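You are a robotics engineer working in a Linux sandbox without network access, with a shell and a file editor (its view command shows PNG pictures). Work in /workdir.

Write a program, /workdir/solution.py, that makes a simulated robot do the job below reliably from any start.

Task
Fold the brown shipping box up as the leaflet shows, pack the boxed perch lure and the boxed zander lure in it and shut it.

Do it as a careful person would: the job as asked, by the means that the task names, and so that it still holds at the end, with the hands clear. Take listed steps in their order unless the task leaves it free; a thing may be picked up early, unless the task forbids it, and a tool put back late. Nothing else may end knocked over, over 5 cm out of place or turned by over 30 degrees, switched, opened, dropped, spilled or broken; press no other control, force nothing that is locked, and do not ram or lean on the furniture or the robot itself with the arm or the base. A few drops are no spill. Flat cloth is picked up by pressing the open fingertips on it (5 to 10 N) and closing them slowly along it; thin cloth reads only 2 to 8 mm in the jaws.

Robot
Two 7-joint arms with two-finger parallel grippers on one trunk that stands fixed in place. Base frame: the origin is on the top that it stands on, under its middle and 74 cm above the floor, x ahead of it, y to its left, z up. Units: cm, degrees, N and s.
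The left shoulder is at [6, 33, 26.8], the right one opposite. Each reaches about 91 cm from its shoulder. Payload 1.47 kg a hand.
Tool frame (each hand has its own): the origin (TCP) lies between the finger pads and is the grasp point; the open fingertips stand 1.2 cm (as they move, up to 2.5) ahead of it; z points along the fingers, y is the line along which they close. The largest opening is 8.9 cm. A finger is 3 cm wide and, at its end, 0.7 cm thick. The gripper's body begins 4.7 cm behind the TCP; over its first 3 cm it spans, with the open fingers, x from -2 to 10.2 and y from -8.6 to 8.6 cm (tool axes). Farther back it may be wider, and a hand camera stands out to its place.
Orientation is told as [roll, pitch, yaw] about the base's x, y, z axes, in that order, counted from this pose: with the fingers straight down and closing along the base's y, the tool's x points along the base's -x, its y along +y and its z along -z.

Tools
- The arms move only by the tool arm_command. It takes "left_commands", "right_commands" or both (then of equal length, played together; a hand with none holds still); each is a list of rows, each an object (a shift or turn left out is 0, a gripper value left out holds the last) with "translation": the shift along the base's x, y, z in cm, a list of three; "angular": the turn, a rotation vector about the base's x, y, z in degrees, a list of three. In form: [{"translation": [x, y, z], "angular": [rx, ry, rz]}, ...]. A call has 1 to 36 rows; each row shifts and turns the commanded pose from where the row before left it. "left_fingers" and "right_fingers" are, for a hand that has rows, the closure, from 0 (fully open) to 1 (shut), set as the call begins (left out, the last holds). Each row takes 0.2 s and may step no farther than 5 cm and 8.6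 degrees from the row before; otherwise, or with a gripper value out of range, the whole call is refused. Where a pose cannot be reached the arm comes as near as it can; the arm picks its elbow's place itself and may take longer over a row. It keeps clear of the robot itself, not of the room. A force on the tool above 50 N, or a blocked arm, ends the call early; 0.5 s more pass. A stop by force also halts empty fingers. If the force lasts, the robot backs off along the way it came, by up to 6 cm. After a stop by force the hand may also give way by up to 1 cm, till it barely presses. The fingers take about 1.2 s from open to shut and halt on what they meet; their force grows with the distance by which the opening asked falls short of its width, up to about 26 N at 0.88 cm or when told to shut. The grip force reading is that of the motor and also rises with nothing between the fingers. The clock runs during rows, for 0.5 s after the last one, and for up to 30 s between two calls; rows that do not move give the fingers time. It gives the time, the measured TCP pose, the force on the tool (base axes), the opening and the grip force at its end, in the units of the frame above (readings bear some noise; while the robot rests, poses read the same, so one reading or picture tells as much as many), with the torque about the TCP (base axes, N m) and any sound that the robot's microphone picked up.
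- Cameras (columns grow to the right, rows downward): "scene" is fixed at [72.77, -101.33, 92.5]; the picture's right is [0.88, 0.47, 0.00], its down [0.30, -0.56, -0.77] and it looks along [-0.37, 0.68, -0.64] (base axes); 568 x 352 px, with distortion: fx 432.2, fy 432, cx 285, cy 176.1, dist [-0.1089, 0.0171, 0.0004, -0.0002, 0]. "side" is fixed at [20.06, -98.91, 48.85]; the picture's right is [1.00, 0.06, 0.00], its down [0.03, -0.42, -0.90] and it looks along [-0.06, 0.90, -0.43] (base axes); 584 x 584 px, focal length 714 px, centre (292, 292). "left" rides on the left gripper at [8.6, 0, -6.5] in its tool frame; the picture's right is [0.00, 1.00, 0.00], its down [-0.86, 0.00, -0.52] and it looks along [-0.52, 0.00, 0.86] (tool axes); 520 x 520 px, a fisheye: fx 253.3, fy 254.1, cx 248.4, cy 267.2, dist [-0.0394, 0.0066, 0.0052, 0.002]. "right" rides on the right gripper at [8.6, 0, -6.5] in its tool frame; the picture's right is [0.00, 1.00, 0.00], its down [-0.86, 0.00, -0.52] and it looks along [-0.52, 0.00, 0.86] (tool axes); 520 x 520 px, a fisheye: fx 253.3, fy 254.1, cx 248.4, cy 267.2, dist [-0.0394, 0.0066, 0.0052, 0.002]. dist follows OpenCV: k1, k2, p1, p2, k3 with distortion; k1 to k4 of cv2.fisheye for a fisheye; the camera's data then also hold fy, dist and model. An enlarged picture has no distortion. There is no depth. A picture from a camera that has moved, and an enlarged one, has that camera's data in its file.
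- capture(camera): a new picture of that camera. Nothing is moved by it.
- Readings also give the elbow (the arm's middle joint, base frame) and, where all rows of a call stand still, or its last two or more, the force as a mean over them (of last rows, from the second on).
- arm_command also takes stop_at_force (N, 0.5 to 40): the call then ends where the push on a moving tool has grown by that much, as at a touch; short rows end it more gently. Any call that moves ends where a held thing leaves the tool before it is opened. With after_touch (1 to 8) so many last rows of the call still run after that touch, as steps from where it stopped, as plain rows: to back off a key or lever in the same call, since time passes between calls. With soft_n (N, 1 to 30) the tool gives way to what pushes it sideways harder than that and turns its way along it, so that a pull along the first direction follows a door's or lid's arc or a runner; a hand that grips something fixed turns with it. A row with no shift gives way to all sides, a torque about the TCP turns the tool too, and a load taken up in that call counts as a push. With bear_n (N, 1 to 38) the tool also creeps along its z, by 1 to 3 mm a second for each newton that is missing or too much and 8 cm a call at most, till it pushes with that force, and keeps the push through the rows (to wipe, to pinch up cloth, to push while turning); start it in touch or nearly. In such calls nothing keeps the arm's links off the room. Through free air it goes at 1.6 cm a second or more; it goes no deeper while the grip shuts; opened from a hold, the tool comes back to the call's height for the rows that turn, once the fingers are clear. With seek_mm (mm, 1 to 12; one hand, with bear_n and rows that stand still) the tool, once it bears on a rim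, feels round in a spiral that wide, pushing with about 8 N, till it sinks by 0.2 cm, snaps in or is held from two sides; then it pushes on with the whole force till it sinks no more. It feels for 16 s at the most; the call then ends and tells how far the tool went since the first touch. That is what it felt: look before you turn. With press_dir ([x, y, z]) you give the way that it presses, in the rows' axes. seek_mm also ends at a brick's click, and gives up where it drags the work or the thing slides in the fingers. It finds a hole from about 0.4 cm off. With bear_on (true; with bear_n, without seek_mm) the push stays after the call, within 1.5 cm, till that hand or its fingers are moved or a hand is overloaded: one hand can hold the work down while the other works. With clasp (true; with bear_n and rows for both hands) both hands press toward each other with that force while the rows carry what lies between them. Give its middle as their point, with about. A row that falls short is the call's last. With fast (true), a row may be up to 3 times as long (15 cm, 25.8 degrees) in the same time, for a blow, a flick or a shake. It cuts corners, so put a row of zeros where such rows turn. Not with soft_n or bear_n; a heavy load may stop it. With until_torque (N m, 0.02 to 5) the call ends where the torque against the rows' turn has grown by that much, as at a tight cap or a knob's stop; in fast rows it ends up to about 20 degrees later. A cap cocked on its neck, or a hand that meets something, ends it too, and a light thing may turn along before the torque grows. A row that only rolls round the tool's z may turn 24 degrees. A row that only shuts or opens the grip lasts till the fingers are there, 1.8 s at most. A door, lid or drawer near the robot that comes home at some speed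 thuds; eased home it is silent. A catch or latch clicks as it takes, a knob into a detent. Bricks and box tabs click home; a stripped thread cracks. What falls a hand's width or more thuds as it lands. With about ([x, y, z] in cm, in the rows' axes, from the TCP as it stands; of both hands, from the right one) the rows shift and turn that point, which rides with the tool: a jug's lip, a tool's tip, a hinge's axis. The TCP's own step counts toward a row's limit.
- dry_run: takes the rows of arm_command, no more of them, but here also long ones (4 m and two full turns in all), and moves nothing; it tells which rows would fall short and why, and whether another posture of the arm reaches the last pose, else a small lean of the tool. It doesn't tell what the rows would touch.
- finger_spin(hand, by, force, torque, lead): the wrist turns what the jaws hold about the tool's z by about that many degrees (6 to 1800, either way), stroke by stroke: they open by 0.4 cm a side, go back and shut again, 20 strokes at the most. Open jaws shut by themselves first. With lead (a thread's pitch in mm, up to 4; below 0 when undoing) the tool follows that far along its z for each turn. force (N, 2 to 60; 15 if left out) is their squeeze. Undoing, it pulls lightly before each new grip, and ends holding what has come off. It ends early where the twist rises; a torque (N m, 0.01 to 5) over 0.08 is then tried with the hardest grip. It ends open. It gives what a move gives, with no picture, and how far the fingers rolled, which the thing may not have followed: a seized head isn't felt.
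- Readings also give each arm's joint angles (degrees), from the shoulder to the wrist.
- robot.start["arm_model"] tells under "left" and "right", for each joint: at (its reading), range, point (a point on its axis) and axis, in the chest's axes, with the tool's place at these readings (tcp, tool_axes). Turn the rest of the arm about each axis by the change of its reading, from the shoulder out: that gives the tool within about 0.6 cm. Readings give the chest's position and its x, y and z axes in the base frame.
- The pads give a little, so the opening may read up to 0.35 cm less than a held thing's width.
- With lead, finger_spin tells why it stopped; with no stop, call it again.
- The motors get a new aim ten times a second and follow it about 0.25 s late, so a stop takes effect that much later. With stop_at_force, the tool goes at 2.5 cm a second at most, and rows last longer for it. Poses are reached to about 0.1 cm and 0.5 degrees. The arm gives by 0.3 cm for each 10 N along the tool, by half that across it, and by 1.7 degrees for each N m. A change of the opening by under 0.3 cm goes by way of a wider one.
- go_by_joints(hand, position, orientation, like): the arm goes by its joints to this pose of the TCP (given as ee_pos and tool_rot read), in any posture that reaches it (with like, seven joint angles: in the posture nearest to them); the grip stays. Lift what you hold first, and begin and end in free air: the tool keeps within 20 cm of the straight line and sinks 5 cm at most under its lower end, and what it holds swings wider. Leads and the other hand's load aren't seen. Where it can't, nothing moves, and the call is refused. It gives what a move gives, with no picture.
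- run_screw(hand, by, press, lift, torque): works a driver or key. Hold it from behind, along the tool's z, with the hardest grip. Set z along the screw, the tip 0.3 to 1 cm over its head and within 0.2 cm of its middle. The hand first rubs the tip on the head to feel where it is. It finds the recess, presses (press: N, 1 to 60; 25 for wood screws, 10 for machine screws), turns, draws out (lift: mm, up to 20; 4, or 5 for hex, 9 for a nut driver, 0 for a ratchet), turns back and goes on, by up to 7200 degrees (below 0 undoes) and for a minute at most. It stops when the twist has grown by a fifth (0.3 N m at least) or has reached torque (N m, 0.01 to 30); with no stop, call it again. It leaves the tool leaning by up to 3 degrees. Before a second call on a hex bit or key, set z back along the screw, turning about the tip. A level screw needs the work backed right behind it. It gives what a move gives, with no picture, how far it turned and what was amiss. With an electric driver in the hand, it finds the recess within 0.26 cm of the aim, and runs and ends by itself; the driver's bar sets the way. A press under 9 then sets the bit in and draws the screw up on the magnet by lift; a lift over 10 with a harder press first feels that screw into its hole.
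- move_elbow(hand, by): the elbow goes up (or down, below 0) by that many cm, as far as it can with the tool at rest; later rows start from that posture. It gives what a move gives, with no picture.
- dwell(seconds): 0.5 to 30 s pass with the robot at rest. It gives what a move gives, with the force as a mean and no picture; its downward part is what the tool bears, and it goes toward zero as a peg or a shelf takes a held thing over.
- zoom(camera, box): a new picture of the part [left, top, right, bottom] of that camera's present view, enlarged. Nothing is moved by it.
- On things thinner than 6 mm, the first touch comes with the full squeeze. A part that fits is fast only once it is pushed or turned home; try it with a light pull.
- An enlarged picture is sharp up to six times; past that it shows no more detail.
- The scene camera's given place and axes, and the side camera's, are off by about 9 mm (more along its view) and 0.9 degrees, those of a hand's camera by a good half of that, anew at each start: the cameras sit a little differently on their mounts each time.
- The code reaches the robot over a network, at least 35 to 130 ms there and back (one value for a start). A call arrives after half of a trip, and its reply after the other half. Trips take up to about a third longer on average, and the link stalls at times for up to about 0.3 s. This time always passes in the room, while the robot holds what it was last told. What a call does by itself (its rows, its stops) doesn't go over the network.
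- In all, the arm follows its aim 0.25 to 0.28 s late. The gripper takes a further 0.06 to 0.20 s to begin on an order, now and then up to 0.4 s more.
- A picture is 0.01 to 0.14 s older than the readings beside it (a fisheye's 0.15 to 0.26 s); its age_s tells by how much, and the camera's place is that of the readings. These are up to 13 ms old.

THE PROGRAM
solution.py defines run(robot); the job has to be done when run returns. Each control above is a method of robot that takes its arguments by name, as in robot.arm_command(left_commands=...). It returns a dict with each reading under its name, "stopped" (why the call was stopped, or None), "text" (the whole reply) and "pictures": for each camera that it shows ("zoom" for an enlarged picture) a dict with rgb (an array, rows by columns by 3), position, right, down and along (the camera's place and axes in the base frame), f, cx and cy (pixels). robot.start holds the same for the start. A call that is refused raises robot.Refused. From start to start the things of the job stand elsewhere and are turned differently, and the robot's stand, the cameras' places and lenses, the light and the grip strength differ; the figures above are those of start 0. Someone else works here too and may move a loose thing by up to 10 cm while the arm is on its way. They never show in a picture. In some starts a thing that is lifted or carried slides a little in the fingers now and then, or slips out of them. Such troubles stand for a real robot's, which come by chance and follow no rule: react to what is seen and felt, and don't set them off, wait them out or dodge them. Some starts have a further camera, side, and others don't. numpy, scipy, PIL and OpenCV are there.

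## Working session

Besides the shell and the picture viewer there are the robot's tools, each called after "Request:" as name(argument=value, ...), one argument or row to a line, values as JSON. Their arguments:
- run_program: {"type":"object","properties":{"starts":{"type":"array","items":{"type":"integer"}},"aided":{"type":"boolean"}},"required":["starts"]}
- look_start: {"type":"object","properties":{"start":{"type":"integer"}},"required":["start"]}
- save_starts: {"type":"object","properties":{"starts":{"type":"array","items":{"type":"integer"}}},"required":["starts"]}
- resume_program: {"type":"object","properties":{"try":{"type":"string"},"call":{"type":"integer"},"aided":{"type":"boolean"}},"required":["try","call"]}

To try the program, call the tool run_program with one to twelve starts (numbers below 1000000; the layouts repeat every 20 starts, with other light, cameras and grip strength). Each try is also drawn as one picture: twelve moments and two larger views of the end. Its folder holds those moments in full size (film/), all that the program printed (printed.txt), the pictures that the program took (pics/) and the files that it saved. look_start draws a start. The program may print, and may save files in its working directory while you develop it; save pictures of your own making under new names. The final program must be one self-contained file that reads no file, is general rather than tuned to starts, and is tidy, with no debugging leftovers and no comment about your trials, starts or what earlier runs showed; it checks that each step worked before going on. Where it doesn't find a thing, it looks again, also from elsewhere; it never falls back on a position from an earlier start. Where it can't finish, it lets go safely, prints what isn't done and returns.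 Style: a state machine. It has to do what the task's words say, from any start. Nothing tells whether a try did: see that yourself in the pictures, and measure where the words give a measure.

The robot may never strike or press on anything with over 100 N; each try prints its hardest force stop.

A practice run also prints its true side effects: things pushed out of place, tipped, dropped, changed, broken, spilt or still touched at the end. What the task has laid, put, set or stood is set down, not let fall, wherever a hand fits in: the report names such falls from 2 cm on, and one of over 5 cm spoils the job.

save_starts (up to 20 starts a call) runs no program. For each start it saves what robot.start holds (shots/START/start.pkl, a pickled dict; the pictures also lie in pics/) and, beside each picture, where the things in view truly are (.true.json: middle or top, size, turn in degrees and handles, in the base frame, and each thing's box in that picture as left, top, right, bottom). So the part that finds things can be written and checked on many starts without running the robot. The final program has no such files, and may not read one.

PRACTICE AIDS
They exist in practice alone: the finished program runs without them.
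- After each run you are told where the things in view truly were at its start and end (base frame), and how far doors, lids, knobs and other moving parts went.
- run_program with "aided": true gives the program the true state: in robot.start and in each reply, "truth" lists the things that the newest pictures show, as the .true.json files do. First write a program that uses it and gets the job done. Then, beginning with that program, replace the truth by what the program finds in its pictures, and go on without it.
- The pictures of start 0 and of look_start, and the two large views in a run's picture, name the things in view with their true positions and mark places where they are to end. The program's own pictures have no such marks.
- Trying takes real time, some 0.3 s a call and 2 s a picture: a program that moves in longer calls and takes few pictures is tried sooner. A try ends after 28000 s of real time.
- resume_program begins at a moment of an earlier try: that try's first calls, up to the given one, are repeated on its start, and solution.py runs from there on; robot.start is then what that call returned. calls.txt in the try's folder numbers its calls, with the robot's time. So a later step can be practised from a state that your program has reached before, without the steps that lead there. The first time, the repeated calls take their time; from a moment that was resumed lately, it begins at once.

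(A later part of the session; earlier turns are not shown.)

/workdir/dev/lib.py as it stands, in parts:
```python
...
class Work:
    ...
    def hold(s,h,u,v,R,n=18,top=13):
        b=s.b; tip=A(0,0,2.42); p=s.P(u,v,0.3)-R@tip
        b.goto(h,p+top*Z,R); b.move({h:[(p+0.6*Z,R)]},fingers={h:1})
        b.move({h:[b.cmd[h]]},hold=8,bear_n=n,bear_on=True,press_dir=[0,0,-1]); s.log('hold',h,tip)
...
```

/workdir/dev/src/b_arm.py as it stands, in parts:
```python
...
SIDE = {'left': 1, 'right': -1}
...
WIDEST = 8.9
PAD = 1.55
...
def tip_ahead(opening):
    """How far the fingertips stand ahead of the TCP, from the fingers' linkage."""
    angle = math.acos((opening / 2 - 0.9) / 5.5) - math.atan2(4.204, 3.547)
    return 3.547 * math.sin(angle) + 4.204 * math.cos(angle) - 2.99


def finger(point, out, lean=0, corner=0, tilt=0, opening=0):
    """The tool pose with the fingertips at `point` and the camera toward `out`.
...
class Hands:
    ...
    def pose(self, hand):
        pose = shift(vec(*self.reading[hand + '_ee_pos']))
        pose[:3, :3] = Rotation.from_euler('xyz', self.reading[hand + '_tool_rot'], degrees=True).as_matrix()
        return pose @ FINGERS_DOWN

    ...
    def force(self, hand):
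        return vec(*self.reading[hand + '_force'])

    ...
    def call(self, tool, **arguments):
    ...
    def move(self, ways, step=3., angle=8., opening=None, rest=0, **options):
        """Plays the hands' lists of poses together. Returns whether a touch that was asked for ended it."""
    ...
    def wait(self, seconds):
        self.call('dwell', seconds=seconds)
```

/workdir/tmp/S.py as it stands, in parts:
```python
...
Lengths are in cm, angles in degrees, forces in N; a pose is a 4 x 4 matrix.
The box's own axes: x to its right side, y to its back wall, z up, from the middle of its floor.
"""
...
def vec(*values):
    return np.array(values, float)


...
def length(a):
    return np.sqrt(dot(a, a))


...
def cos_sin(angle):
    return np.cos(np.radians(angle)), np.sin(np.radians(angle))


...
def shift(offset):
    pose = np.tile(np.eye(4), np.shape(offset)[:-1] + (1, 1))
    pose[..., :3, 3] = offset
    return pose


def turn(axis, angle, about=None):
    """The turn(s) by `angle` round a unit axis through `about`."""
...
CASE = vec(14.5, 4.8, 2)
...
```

```bash
cd /workdir; cat dev/e1.py | head -40; cat runs/005_start0/printed.txt | cut -c1-260 | head -30; cat runs/006_start15/printed.txt | cut -c1-260 | head -30
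```

```text
def run(robot):
    b=Bot(robot); b.state()
    c,Rb=b.box(); h='left'; H=(h,)
    b.goto('right',A(35,-45,30),R0)
    R=from_rpy([0,0,0])
    b.goto(h,c+A(5,0,15),R,like=[60,0,0,100,0,100,-120])
    r=b.to(h,c+A(5,0,4),R); b.show('above',H)
    r=b.to(h,c+A(5,0,0),step=0.3,stop_at_force=4); b.show('touch',H)
    b.by(h,[0,0,0],hold=3); b.show('still',H)
    b.by(h,[0,0,-0.3],hold=3); b.show('press',H)
    b.by(h,[0,0,0],hold=3); b.show('still',H)
    for i in range(4):
        b.by(h,[1,3,0],step=0.5); b.show('drag',H); b.look(); b.state()
    b.to(h,b.cmd[h][0],rot(Z,-30)@R,turn=3); b.show('turn',H); b.look(); b.state()
    b.by(h,[0,0,4]); b.show('up',H)
    b.grip(h,1); b.show('shut',H)
    r=b.by(h,[0,0,-5],step=0.3,stop_at_force=4); b.show('touch',H)
    b.by(h,[0,0,15]); b.show('up',H)
     box [17.8, -16.6, 0.2] 180.0 0 bw=-0 fw=-0 iw=0 lbe=0 lfe=-0 llw=0 ls=-0 lid=-0 rfe=-0 wt=0
[3 9s] above: l p[ 22.98 -16.42   3.91] e[ 0.18  0.18 -0.09] F[ 0.2 -0.3 -0.2] o8.89
  TEXT 4 stopped in row 11 (left hand): the force on the tool changed by as much as was asked; the commanded pose now lies on the row's line, as far along as the tool got
[4 12s] touch: l p[ 22.87 -16.65   1.54] e[0. 0. 0.] F[-0.1  0.6  0.8] o8.89 STOP stopped in row 11 (left hand): the force on the tool changed by as much as was asked; the commanded pose now lies on the row's line, as far along as the tool got
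[5 13s] still: l p[ 22.88 -16.66   1.54] e[ 0.01 -0.01  0.  ] F[-0.1  0.9  0.4] o8.89
[6 14s] press: l p[ 22.88 -16.66   1.52] e[ 0.01 -0.01  0.28] F[-0.5  1.3  5.2] o8.89
[7 16s] still: l p[ 22.88 -16.66   1.52] e[ 0.01 -0.01  0.28] F[-0.2  1.1  5.2] o8.89
[8 18s] drag: l p[ 23.71 -13.86   1.49] e[-0.16 -0.21  0.25] F[-0.3 -3.   5.7] o8.97
     box [18.4, -15.1, 0.2] -180.0 0 bw=0 fw=0 iw=0 lbe=0 lfe=0 llw=0 ls=0 lid=-0 lf=-0 rbe=0 rfe=0 rlw=0 rs=0 wt=0
[10 20s] drag: l p[ 24.7  -10.87   1.48] e[-0.17 -0.22  0.24] F[-1.1 -0.3  6.5] o8.97
     box [19.2, -13.0, 0.2] -180.0 0 bw=0 fw=0 iw=0 lbe=0 lfe=0 llw=0 ls=0 lid=0 lf=-0 rbe=0 rfe=0 rlw=0 rs=0 wt=0
[12 22s] drag: l p[25.74 -7.86  1.46] e[-0.13 -0.21  0.22] F[-2.1 -1.7  7.1] o8.97
     box [20.0, -11.1, 0.2] -179.0 0 bw=0 fw=-0 iw=0 lbe=0 lfe=0 llw=0 ls=0 lid=-0 lf=-0 rbe=0 rfe=0 rlw=0 rs=0 wt=0
[14 24s] drag: l p[26.72 -4.72  1.45] e[-0.15 -0.07  0.21] F[-1.9 -1.8  7.6] o8.97
     box [20.9, -9.0, 0.2] -179.0 0 bw=0 fw=-0 iw=0 lbe=0 lfe=0 llw=0 ls=0 lid=-0 lf=-0 rbe=0 rfe=0 rlw=0 rs=0 wt=0
[16 27s] turn: l p[26.92 -4.59  1.4 ] e[0.05 0.06 0.16] F[1.3 0.3 7.4] o8.98
     box [20.8, -9.0, 0.2] -179.0 0 bw=0 fw=-0 iw=0 lbe=0 lfe=-0 llw=0 ls=0 lid=-0 lf=-0 rbe=0 rfe=0 rlw=0 rs=0 wt=0
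[18 28s] up: l p[26.71 -4.42  5.09] e[-0.16  0.23 -0.15] F[-0.4  0.4  0.7] o8.88
[19 30s] shut: l p[26.72 -4.43  5.09] e[-0.15  0.22 -0.15] F[ 0.5  0.3 -0.1] o0.0
  TEXT 20 stopped in row 11 (left hand): the force on the tool changed by as much as was asked; the commanded pose now lies on the row's line, as far along as the tool got
[20 32s] touch: l p[26.71 -4.6   2.73] e[0. 0. 0.] F[0.  0.6 2.3] o0.0 STOP stopped in row 11 (left hand): the force on the tool changed by as much as was asked; the commanded pose now lies on the row's line, as far along as the tool got
[21 34s] up: l p[26.93 -4.65 17.64] e[ 0.22 -0.05 -0.09] F[ 0.7 -0.7 -0.5] o0.0
     box [33.1, 11.2, 0.2] 95.0 0 bw=-0 fw=-0 iw=-0 lbe=0 lfe=-0 ls=-0 rbe=0 rfe=-0 rs=-0 wt=-0
[6 19s] hold: l p[31.19 33.1  20.03] e[ 0.01 -0.02  0.03] F[-0.7  0.2 -1. ] o8.88 r p[33.44  7.35  2.73] e[0.09 0.07 0.44] F[-2.3 -2.1  8.5] o0.01
[[-1.   -0.08  0.02]
 [-0.09  0.96 -0.26]
 [ 0.   -0.26 -0.97]]
[7 21s] above: l p[32.28 23.62  3.78] e[ 0.27 -0.05 -0.05] F[1.  0.3 0.4] o8.88
[8 23s] touch: l p[32.03 23.7   2.43] e[0. 0. 0.] F[-0.6 -0.7  2.2] o8.88 STOP the force on the tool changed by as much
[10 26s] edge: l p[32.22 22.46  2.64] e[0. 0. 0.] F[-0.5 -0.8  1.6] o8.88 STOP the force on the tool changed by as much
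tip [15.28 -0.1   0.31]
     box [33.2, 11.2, 0.2] 95.0 0 bw=0 fw=0 iw=-0 lbe=0 lfe=0 llw=0 ls=0 lid=-0 rbe=0 rfe=0 rlw=-0 rs=-0 wt=-0
[13 28s] a5: l p[32.12 22.37  2.97] e[-0.01  0.07 -0.11] F[ 0.6  0.9 -0.7] o8.88
     box [33.2, 11.2, 0.2] 95.0 0 bw=0 fw=0 iw=-0 lbe=0 lfe=0 llw=0 ls=0 lid=-0 rbe=0 rfe=0 rlw=-0 rs=-0 wt=-0
[15 29s] a10: l p[32.08 22.34  3.5 ] e[-0.05  0.1  -0.08] F[ 0.7  0.  -0.5] o8.88
     box [33.2, 11.2, 0.2] 95.0 0 bw=0 fw=0 iw=-0 lbe=0 lfe=0 llw=0 ls=0 lid=-0 rbe=0 rfe=0 rlw=-0 rs=-0 wt=-0
[17 31s] a20: l p[32.12 22.07  4.48] e[-0.04  0.09 -0.07] F[ 0.  -0.6  0.4] o8.88
     box [33.2, 11.2, 0.2] 95.0 0 bw=0 fw=0 iw=-0 lbe=0 lfe=-0 llw=0 ls=0 lid=-0 rbe=0 rfe=0 rlw=-0 rs=-0 wt=-0
[19 33s] a30: l p[32.26 21.29  5.12] e[ 0.03  0.12 -0.11] F[-0.4 -0.6 -0.3] o8.88
     box [33.2, 11.2, 0.2] 95.0 0 bw=0 fw=0 iw=-0 lbe=0 lfe=-0 llw=0 ls=0 lid=-0 rbe=0 rfe=0 rlw=-0 rs=0 wt=-0
[21 35s] a45: l p[32.3  20.34  6.23] e[-0.    0.01 -0.1 ] F[ 0.4  0.1 -0.5] o8.88
     box [33.2, 11.2, 0.2] 95.0 0 bw=0 fw=0 iw=-0 lbe=0 lfe=-0 llw=0 ls=0 lid=-0 rbe=0 rfe=0 rlw=-0 rs=0 wt=-0
[23 37s] a60: l p[32.31 19.4   7.08] e[-0.09  0.16 -0.09] F[-0.3 -0.2  0.2] o8.88
     box [33.2, 11.2, 0.2] 95.0 0 bw=0 fw=0 iw=-0 lbe=0 lfe=-0 llw=0 ls=0 lid=-0 rbe=0 rfe=0 rlw=-0 rs=0 wt=-0
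```

```bash
cd /workdir; cat > dev/src/g_recipes.py <<'EOF'
# ---------------------------------------------------------------- how each step is done
# A recipe tells a crew its poses in the axes of the thing worked on. It is rehearsed first and then played.

WORKER, HELPER = 'worker', 'helper'
WALL = 6.1
GRIP_DEPTH = 1.3


def backed(pose, distance=12):
    return pose @ shift(-distance * Z)


def beside(hinge, out):
    """Poses of an upright finger with a corner of its tip `r` out from a hinge and `z` above the table."""
    return lambda r, z, lean=0, corner=-1: finger(hinge + r * out + z * Z, out, lean, corner)


def on_panel(angle, reach):
    """Where the underside of a folded panel is, `reach` from its hinge: (out, up)."""
    c, s = cos_sin(angle)
    return reach * c + 0.15 * s, 0.15 + reach * s - 0.15 * c


def floor_holder(away, x=5, y=0, lean=10):
    return finger(vec(away * x, y, 0.3), away * X, lean)


def lift_by_edge(crew, at, out, width, start, preload, slack):
    """Presses a fingertip against a panel's edge and takes it up along its arc till it is steep enough to be pushed."""
    r, rise = width * vec(*cos_sin(max(start, 0)))
    crew.lower(WORKER, at(r + 0.8, 0.6))
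    crew.work(at(r + 0.8, -0.9), step=0.1, stop_at_force=2)
    table = -0.9 + crew.shortfall()[2]
    crew.stands_on(at(r + 0.8, 0))
    r -= 0.2
    for _ in range(5):
        crew.work(at(r, table - 0.03), step=0.2, rest=2)
        missing = preload - crew.push(out)
        if missing < 1.5:
            break
        r -= np.clip(missing / 25, 0.1, 0.5)
    radius, first = math.hypot(r, rise), math.atan2(rise, r)
    angles = np.degrees(first + np.r_[0.21:2.6:0.21, 2.85:radius:0.33] / radius)
    arc = [on_panel(angle, radius + slack * max(angle - 24, 0) / 32) for angle in angles[angles < 56]]
    crew.work(*[at(r, table - rise + z) for r, z in arc])


def crease(crew, panel, hinge, out, width, top, holder, force):
    """Raises a panel and bends it on to `top` degrees; the card springs back by some two fifths of that."""
    at, start, reach = beside(hinge, out), crew.angle(panel), 0.7 * width
    crew.begin(at(width + 1.5, 10), backed(holder))
    crew.hold(holder, force)
    if start < 35:
        lift_by_edge(crew, at, out, width, start, preload=12, slack=0.25)
    else:
        crew.lower(WORKER, at(width + 0.5, reach))
    crew.work(at(0.45 * width, reach + 0.1), at(0.25 * width, reach),
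              *[at(*on_panel(angle, reach), 8 * (angle - 90) / (top - 90)) for angle in np.linspace(90, top, 8)], step=0.6)
    crew.wait(4)
    crew.work(*[at(*on_panel(angle, reach)) for angle in np.linspace(top - 10, 80, 6)], at(2.5, 5), at(3, 12), step=1.5)
    crew.move({HELPER: [backed(holder)]})


def fold_ear(crew, u, v):
    """Sweeps an ear inward, then sets its side upright again."""
    holder, side = floor_holder(-u), beside(9.4 * u * X, u * X)

    def at(x, y, z=0.95):
        return finger(vec(u * x, v * (y + 0.63), z), u * X, tilt=-22 * u * v)

    def behind(angle):
        along, inward = on_panel(angle, 4.3)
        return at(9.55 - inward - PAD, 6.3 + along)

    crew.begin(at(16.5, 9.5, 9), backed(holder))
    crew.hold(holder, 22)
    crew.lower(WORKER, at(16.5, 9.5))
    crew.work(at(12, 10.2), at(10, 10.4), at(8.2, 9.9), at(6.8, 8.6), *map(behind, np.linspace(90, 154, 7)), step=1)
    crew.wait(4)
    crew.work(*map(behind, np.linspace(140, 80, 5)), at(4.5, 8.5, 9), side(2.5, 10), side(2.5, 4), step=1.4)
    crew.work(side(-0.3, 4), step=1, rest=6)
    crew.work(side(2, 4), side(3, 12), step=1.5)
    crew.move({HELPER: [backed(holder)]})


def fold_front(crew, u):
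    """Raises the front wall, rolls the inner wall over the ears and presses its tabs into their slots."""
    holder, at = finger(vec(-1.5 * u, 3.2, 0.3), Y, 12, tilt=-8 * u), beside(vec(u, -6.65, 0), -Y)

    def rolling(angle):
        reach, lean = (np.interp(angle, (0, 45, 90, 120, 150), values) for values in ((4, 3.2, 4.2, 5, 5.75), (0, 0, 30, 27, 13)))
        c, s = cos_sin(angle)
        gap = 0.15 + PAD * abs(cos_sin(lean + angle - 90)[1])
        return at(-0.7 - reach * s + gap * c, 6.25 + reach * c + gap * s, lean, corner=0)

    crew.begin(at(14.3, 10), backed(holder))
    crew.hold(holder, 34)
    lift_by_edge(crew, at, -Y, 12.8, 0, preload=7.5, slack=0)
    crew.work(at(6.3, 9.8), at(4.5, 9.5), at(3, 10), at(0.1, 10), step=0.6, rest=2)
    crew.work(*map(rolling, np.linspace(0, 150, 21)), step=0.5, angle=4, rest=2)
    crew.work(at(-2.4, 1.2, corner=1), step=0.3, angle=3)
    crew.work(*[at(r, z, corner=1) for r, z in ((-1.4, 0.8), (-1.1, 0.8), (-0.8, 0.9), (0.1, 1.2))], step=0.1, rest=3)
    crew.work(at(-3, 2.5, corner=1), at(-3, 7.5, corner=1), at(-1.15, 7.5, corner=0), step=1)
    crew.work(at(-1.15, 5.7, corner=0), step=0.15, rest=4)
    crew.work(at(-1.15, 8, corner=0), at(2, 12))
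    crew.move({HELPER: [backed(holder)]})


def raise_back(crew, u):
    """Takes the lid by a wing and swings it up with the back wall."""
    holder = turn(Y, -6 * u, vec(-3 * u, -2, 0.3)) @ finger(vec(-3 * u, -2, 0.3), -Y, 6)
    pinch, start = backed(finger(vec(8.97 * u, 18.9, 3.9), -Y, -42), -tip_ahead(0)), max(crew.angle('back wall'), 0)

    def at(angle, back=0):
        return turn(X, angle, vec(0, 6.65, 0.15)) @ backed(pinch, back)

    crew.begin(at(start, 11), backed(holder), opening=2.6)
    crew.hold(holder, 22)
    crew.lower(WORKER, at(start))
    crew.work(at(start), opening=0, rest=3)
    crew.work(*map(at, np.linspace(start, 88, 22)))
    crew.wait(4)
    crew.work(*map(at, np.linspace(88, 52, 8)))
    crew.work(at(52), opening=2.6, rest=3)
    crew.work(at(52, 12))
    crew.move({HELPER: [backed(holder)]})


def shut_lid(crew):
    """One hand backs the front wall while the other brings the lid over; the first then tucks the flap in and presses."""
    def front(y, z, lean):
        return finger(vec(0, y, z), -Y, lean, corner=-1, opening=3)

    def under(wall, lid, lean, reach=3.8):
        y, z = WALL * vec(*cos_sin(wall)) + on_panel(wall + lid, reach)
        return finger(vec(0, 6.65 + y, z), Y, lean, corner=-1)

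    def over(lid):
        return under(90, lid, max(28 - 0.4 * lid, 0))

    def on_flap(lid, flap, reach, gap=0):
        y, z = 12.25 * vec(*cos_sin(90 + lid)) + on_panel(90 + lid + flap, reach)
        return front(6.65 + y - gap, WALL + z, 5)

    low, flap = min(crew.angle('back wall'), 45) - 11, crew.angle('flap')
    crew.begin(shift(vec(0, 3, 10)) @ under(low, 0, 42, 14), front(-8.5, 12, 25), opening=0, helper_opening=3)
    crew.lower(HELPER, front(-8, 4.8, 25))
    crew.move({HELPER: [front(-6.85, 4.8, 25)]}, step=0.5)
    crew.work(under(low, 0, 42, 14), under(low + 2, 0, 42, 10.5), step=1.5)
    crew.work(under(45, 0, 42, 10.5), under(55, 0, 42, 9.5), under(65, 0, 42, 7), under(75, 1, 38, 4.5),
              under(83, 2, 33), under(90, 3, 28), step=0.8, rest=2)
    crew.work(*map(over, np.linspace(6, 60, 17)), step=0.3, rest=8)
    crew.move({HELPER: [front(-10, 5.5, 22), front(-10, 11, 12), on_flap(60, flap - 15, 4.2, 1), on_flap(60, flap, 4.2)]},
              step=1.5, angle=5, rest=2)
    tuck = [(60, 88, 4.1), (60, 98, 3.9), (60, 110, 3.7), (63, 110, 3.5), (66, 109, 3.3), (70, 106, 3), (73, 103, 2.7)]
    crew.move({WORKER: [over(lid) for lid, _, _ in tuck] + [over(77)], HELPER: [on_flap(*each) for each in tuck]}, step=0.2, rest=2)
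    crew.move({HELPER: [front(-6.6, 7.6, 8), front(-6.6, 12.5, 8), front(-4.4, 12.5, 8)]}, step=1)
    crew.move({HELPER: [front(-4.4, 9, 8)]}, step=0.4, rest=2)
    crew.work(shift(vec(0, 2, 6)) @ over(77), shift(vec(0, 4, 10)) @ over(77), step=1)
    crew.move({HELPER: [front(-4.4, 6.3, 8)]}, step=0.2)
    crew.wait(4)
    crew.move({HELPER: [front(-4.4, 7.3, 8)]}, step=0.2)
    crew.move({HELPER: [front(-6, 16, 8)]}, step=1.5)


def case_grip(way):
    return finger(vec(0, 0, CASE[2] - GRIP_DEPTH), way * X, opening=CASE[1])


def pick_case(crew, way):
    grip = case_grip(way)
    crew.begin(backed(grip, 9), opening=6.8)
    crew.lower(WORKER, grip)
    crew.work(grip, opening=0, rest=3)
    crew.work(backed(grip, 5), step=1)


def put_case(crew, way, edge, lean):
    """Sets a case down on its back edge, the hand leaning clear of the front wall or of the case before it."""
    def at(y, z, lean=lean):
        return shift(vec(0, y, z)) @ turn(X, -lean) @ shift(-CASE[1] / 2 * Y) @ crew.grip(case_grip(way))

    ahead = 0.4 * (edge > 3)
    crew.begin(at(edge - ahead, 9, 0), opening=None)
    crew.work(at(edge - ahead, 7.5), angle=4)
    crew.lower(WORKER, at(edge - ahead, 1.4))
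    crew.work(at(edge, 0.9), at(edge, -0.3), step=0.1, stop_at_force=2)
    down = at(edge, -0.3 + crew.shortfall()[2])
    crew.work(down, opening=CASE[1] + 0.8, rest=4)
    crew.work(backed(down, 3), step=0.5)
    crew.work(backed(down, 8), at(0, 14, 0))


def slide_box(crew, grip, way):
    """Takes the box by a raised wall and slides it over the table through the poses of `way`."""
    crew.begin(backed(grip, 9), opening=3.6)
    crew.lower(WORKER, grip)
    crew.work(grip, opening=0, rest=4)
    crew.work(*way @ grip, step=1.6, angle=6, rest=2)
    crew.work(way[-1] @ grip, opening=3.6, rest=3)
    crew.work(way[-1] @ backed(grip, 11))


def drag_blank(crew, press, offset):
    """Draws the flat blank along under a fingertip, which gains on it as it goes."""
    end = shift(offset / DRAG_SHARE) @ press
    crew.begin(backed(press))
    crew.lower(WORKER, backed(press, 0.9))
    crew.work(backed(press, 0.9), rest=6, bear_n=8, bear_on=True)
    crew.stands_on(end)
    crew.work(end, step=0.6, bear_n=8)
    crew.work(backed(end, 16))


DRAG_SHARE = 0.7


def stand_by(crew, pose):
    crew.begin(pose, opening=WIDEST)
EOF
python3 - <<'EOF'
import re
s=open('/workdir/dev/src/b_arm.py').read()
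s=s.replace("""        self.call('dwell', seconds=seconds)
""","""        self.call('dwell', seconds=seconds)
        self.aim.update({hand: self.pose(hand) for hand in SIDE if length(self.force(hand)) < 2.5})
""")
open('/workdir/dev/src/b_arm.py','w').write(s)
EOF
tail -5 dev/src/b_arm.py
```

```text
            raise Setback(reply['stopped'])

    def wait(self, seconds):
        self.call('dwell', seconds=seconds)
        self.aim.update({hand: self.pose(hand) for hand in SIDE if length(self.force(hand)) < 2.5})
```

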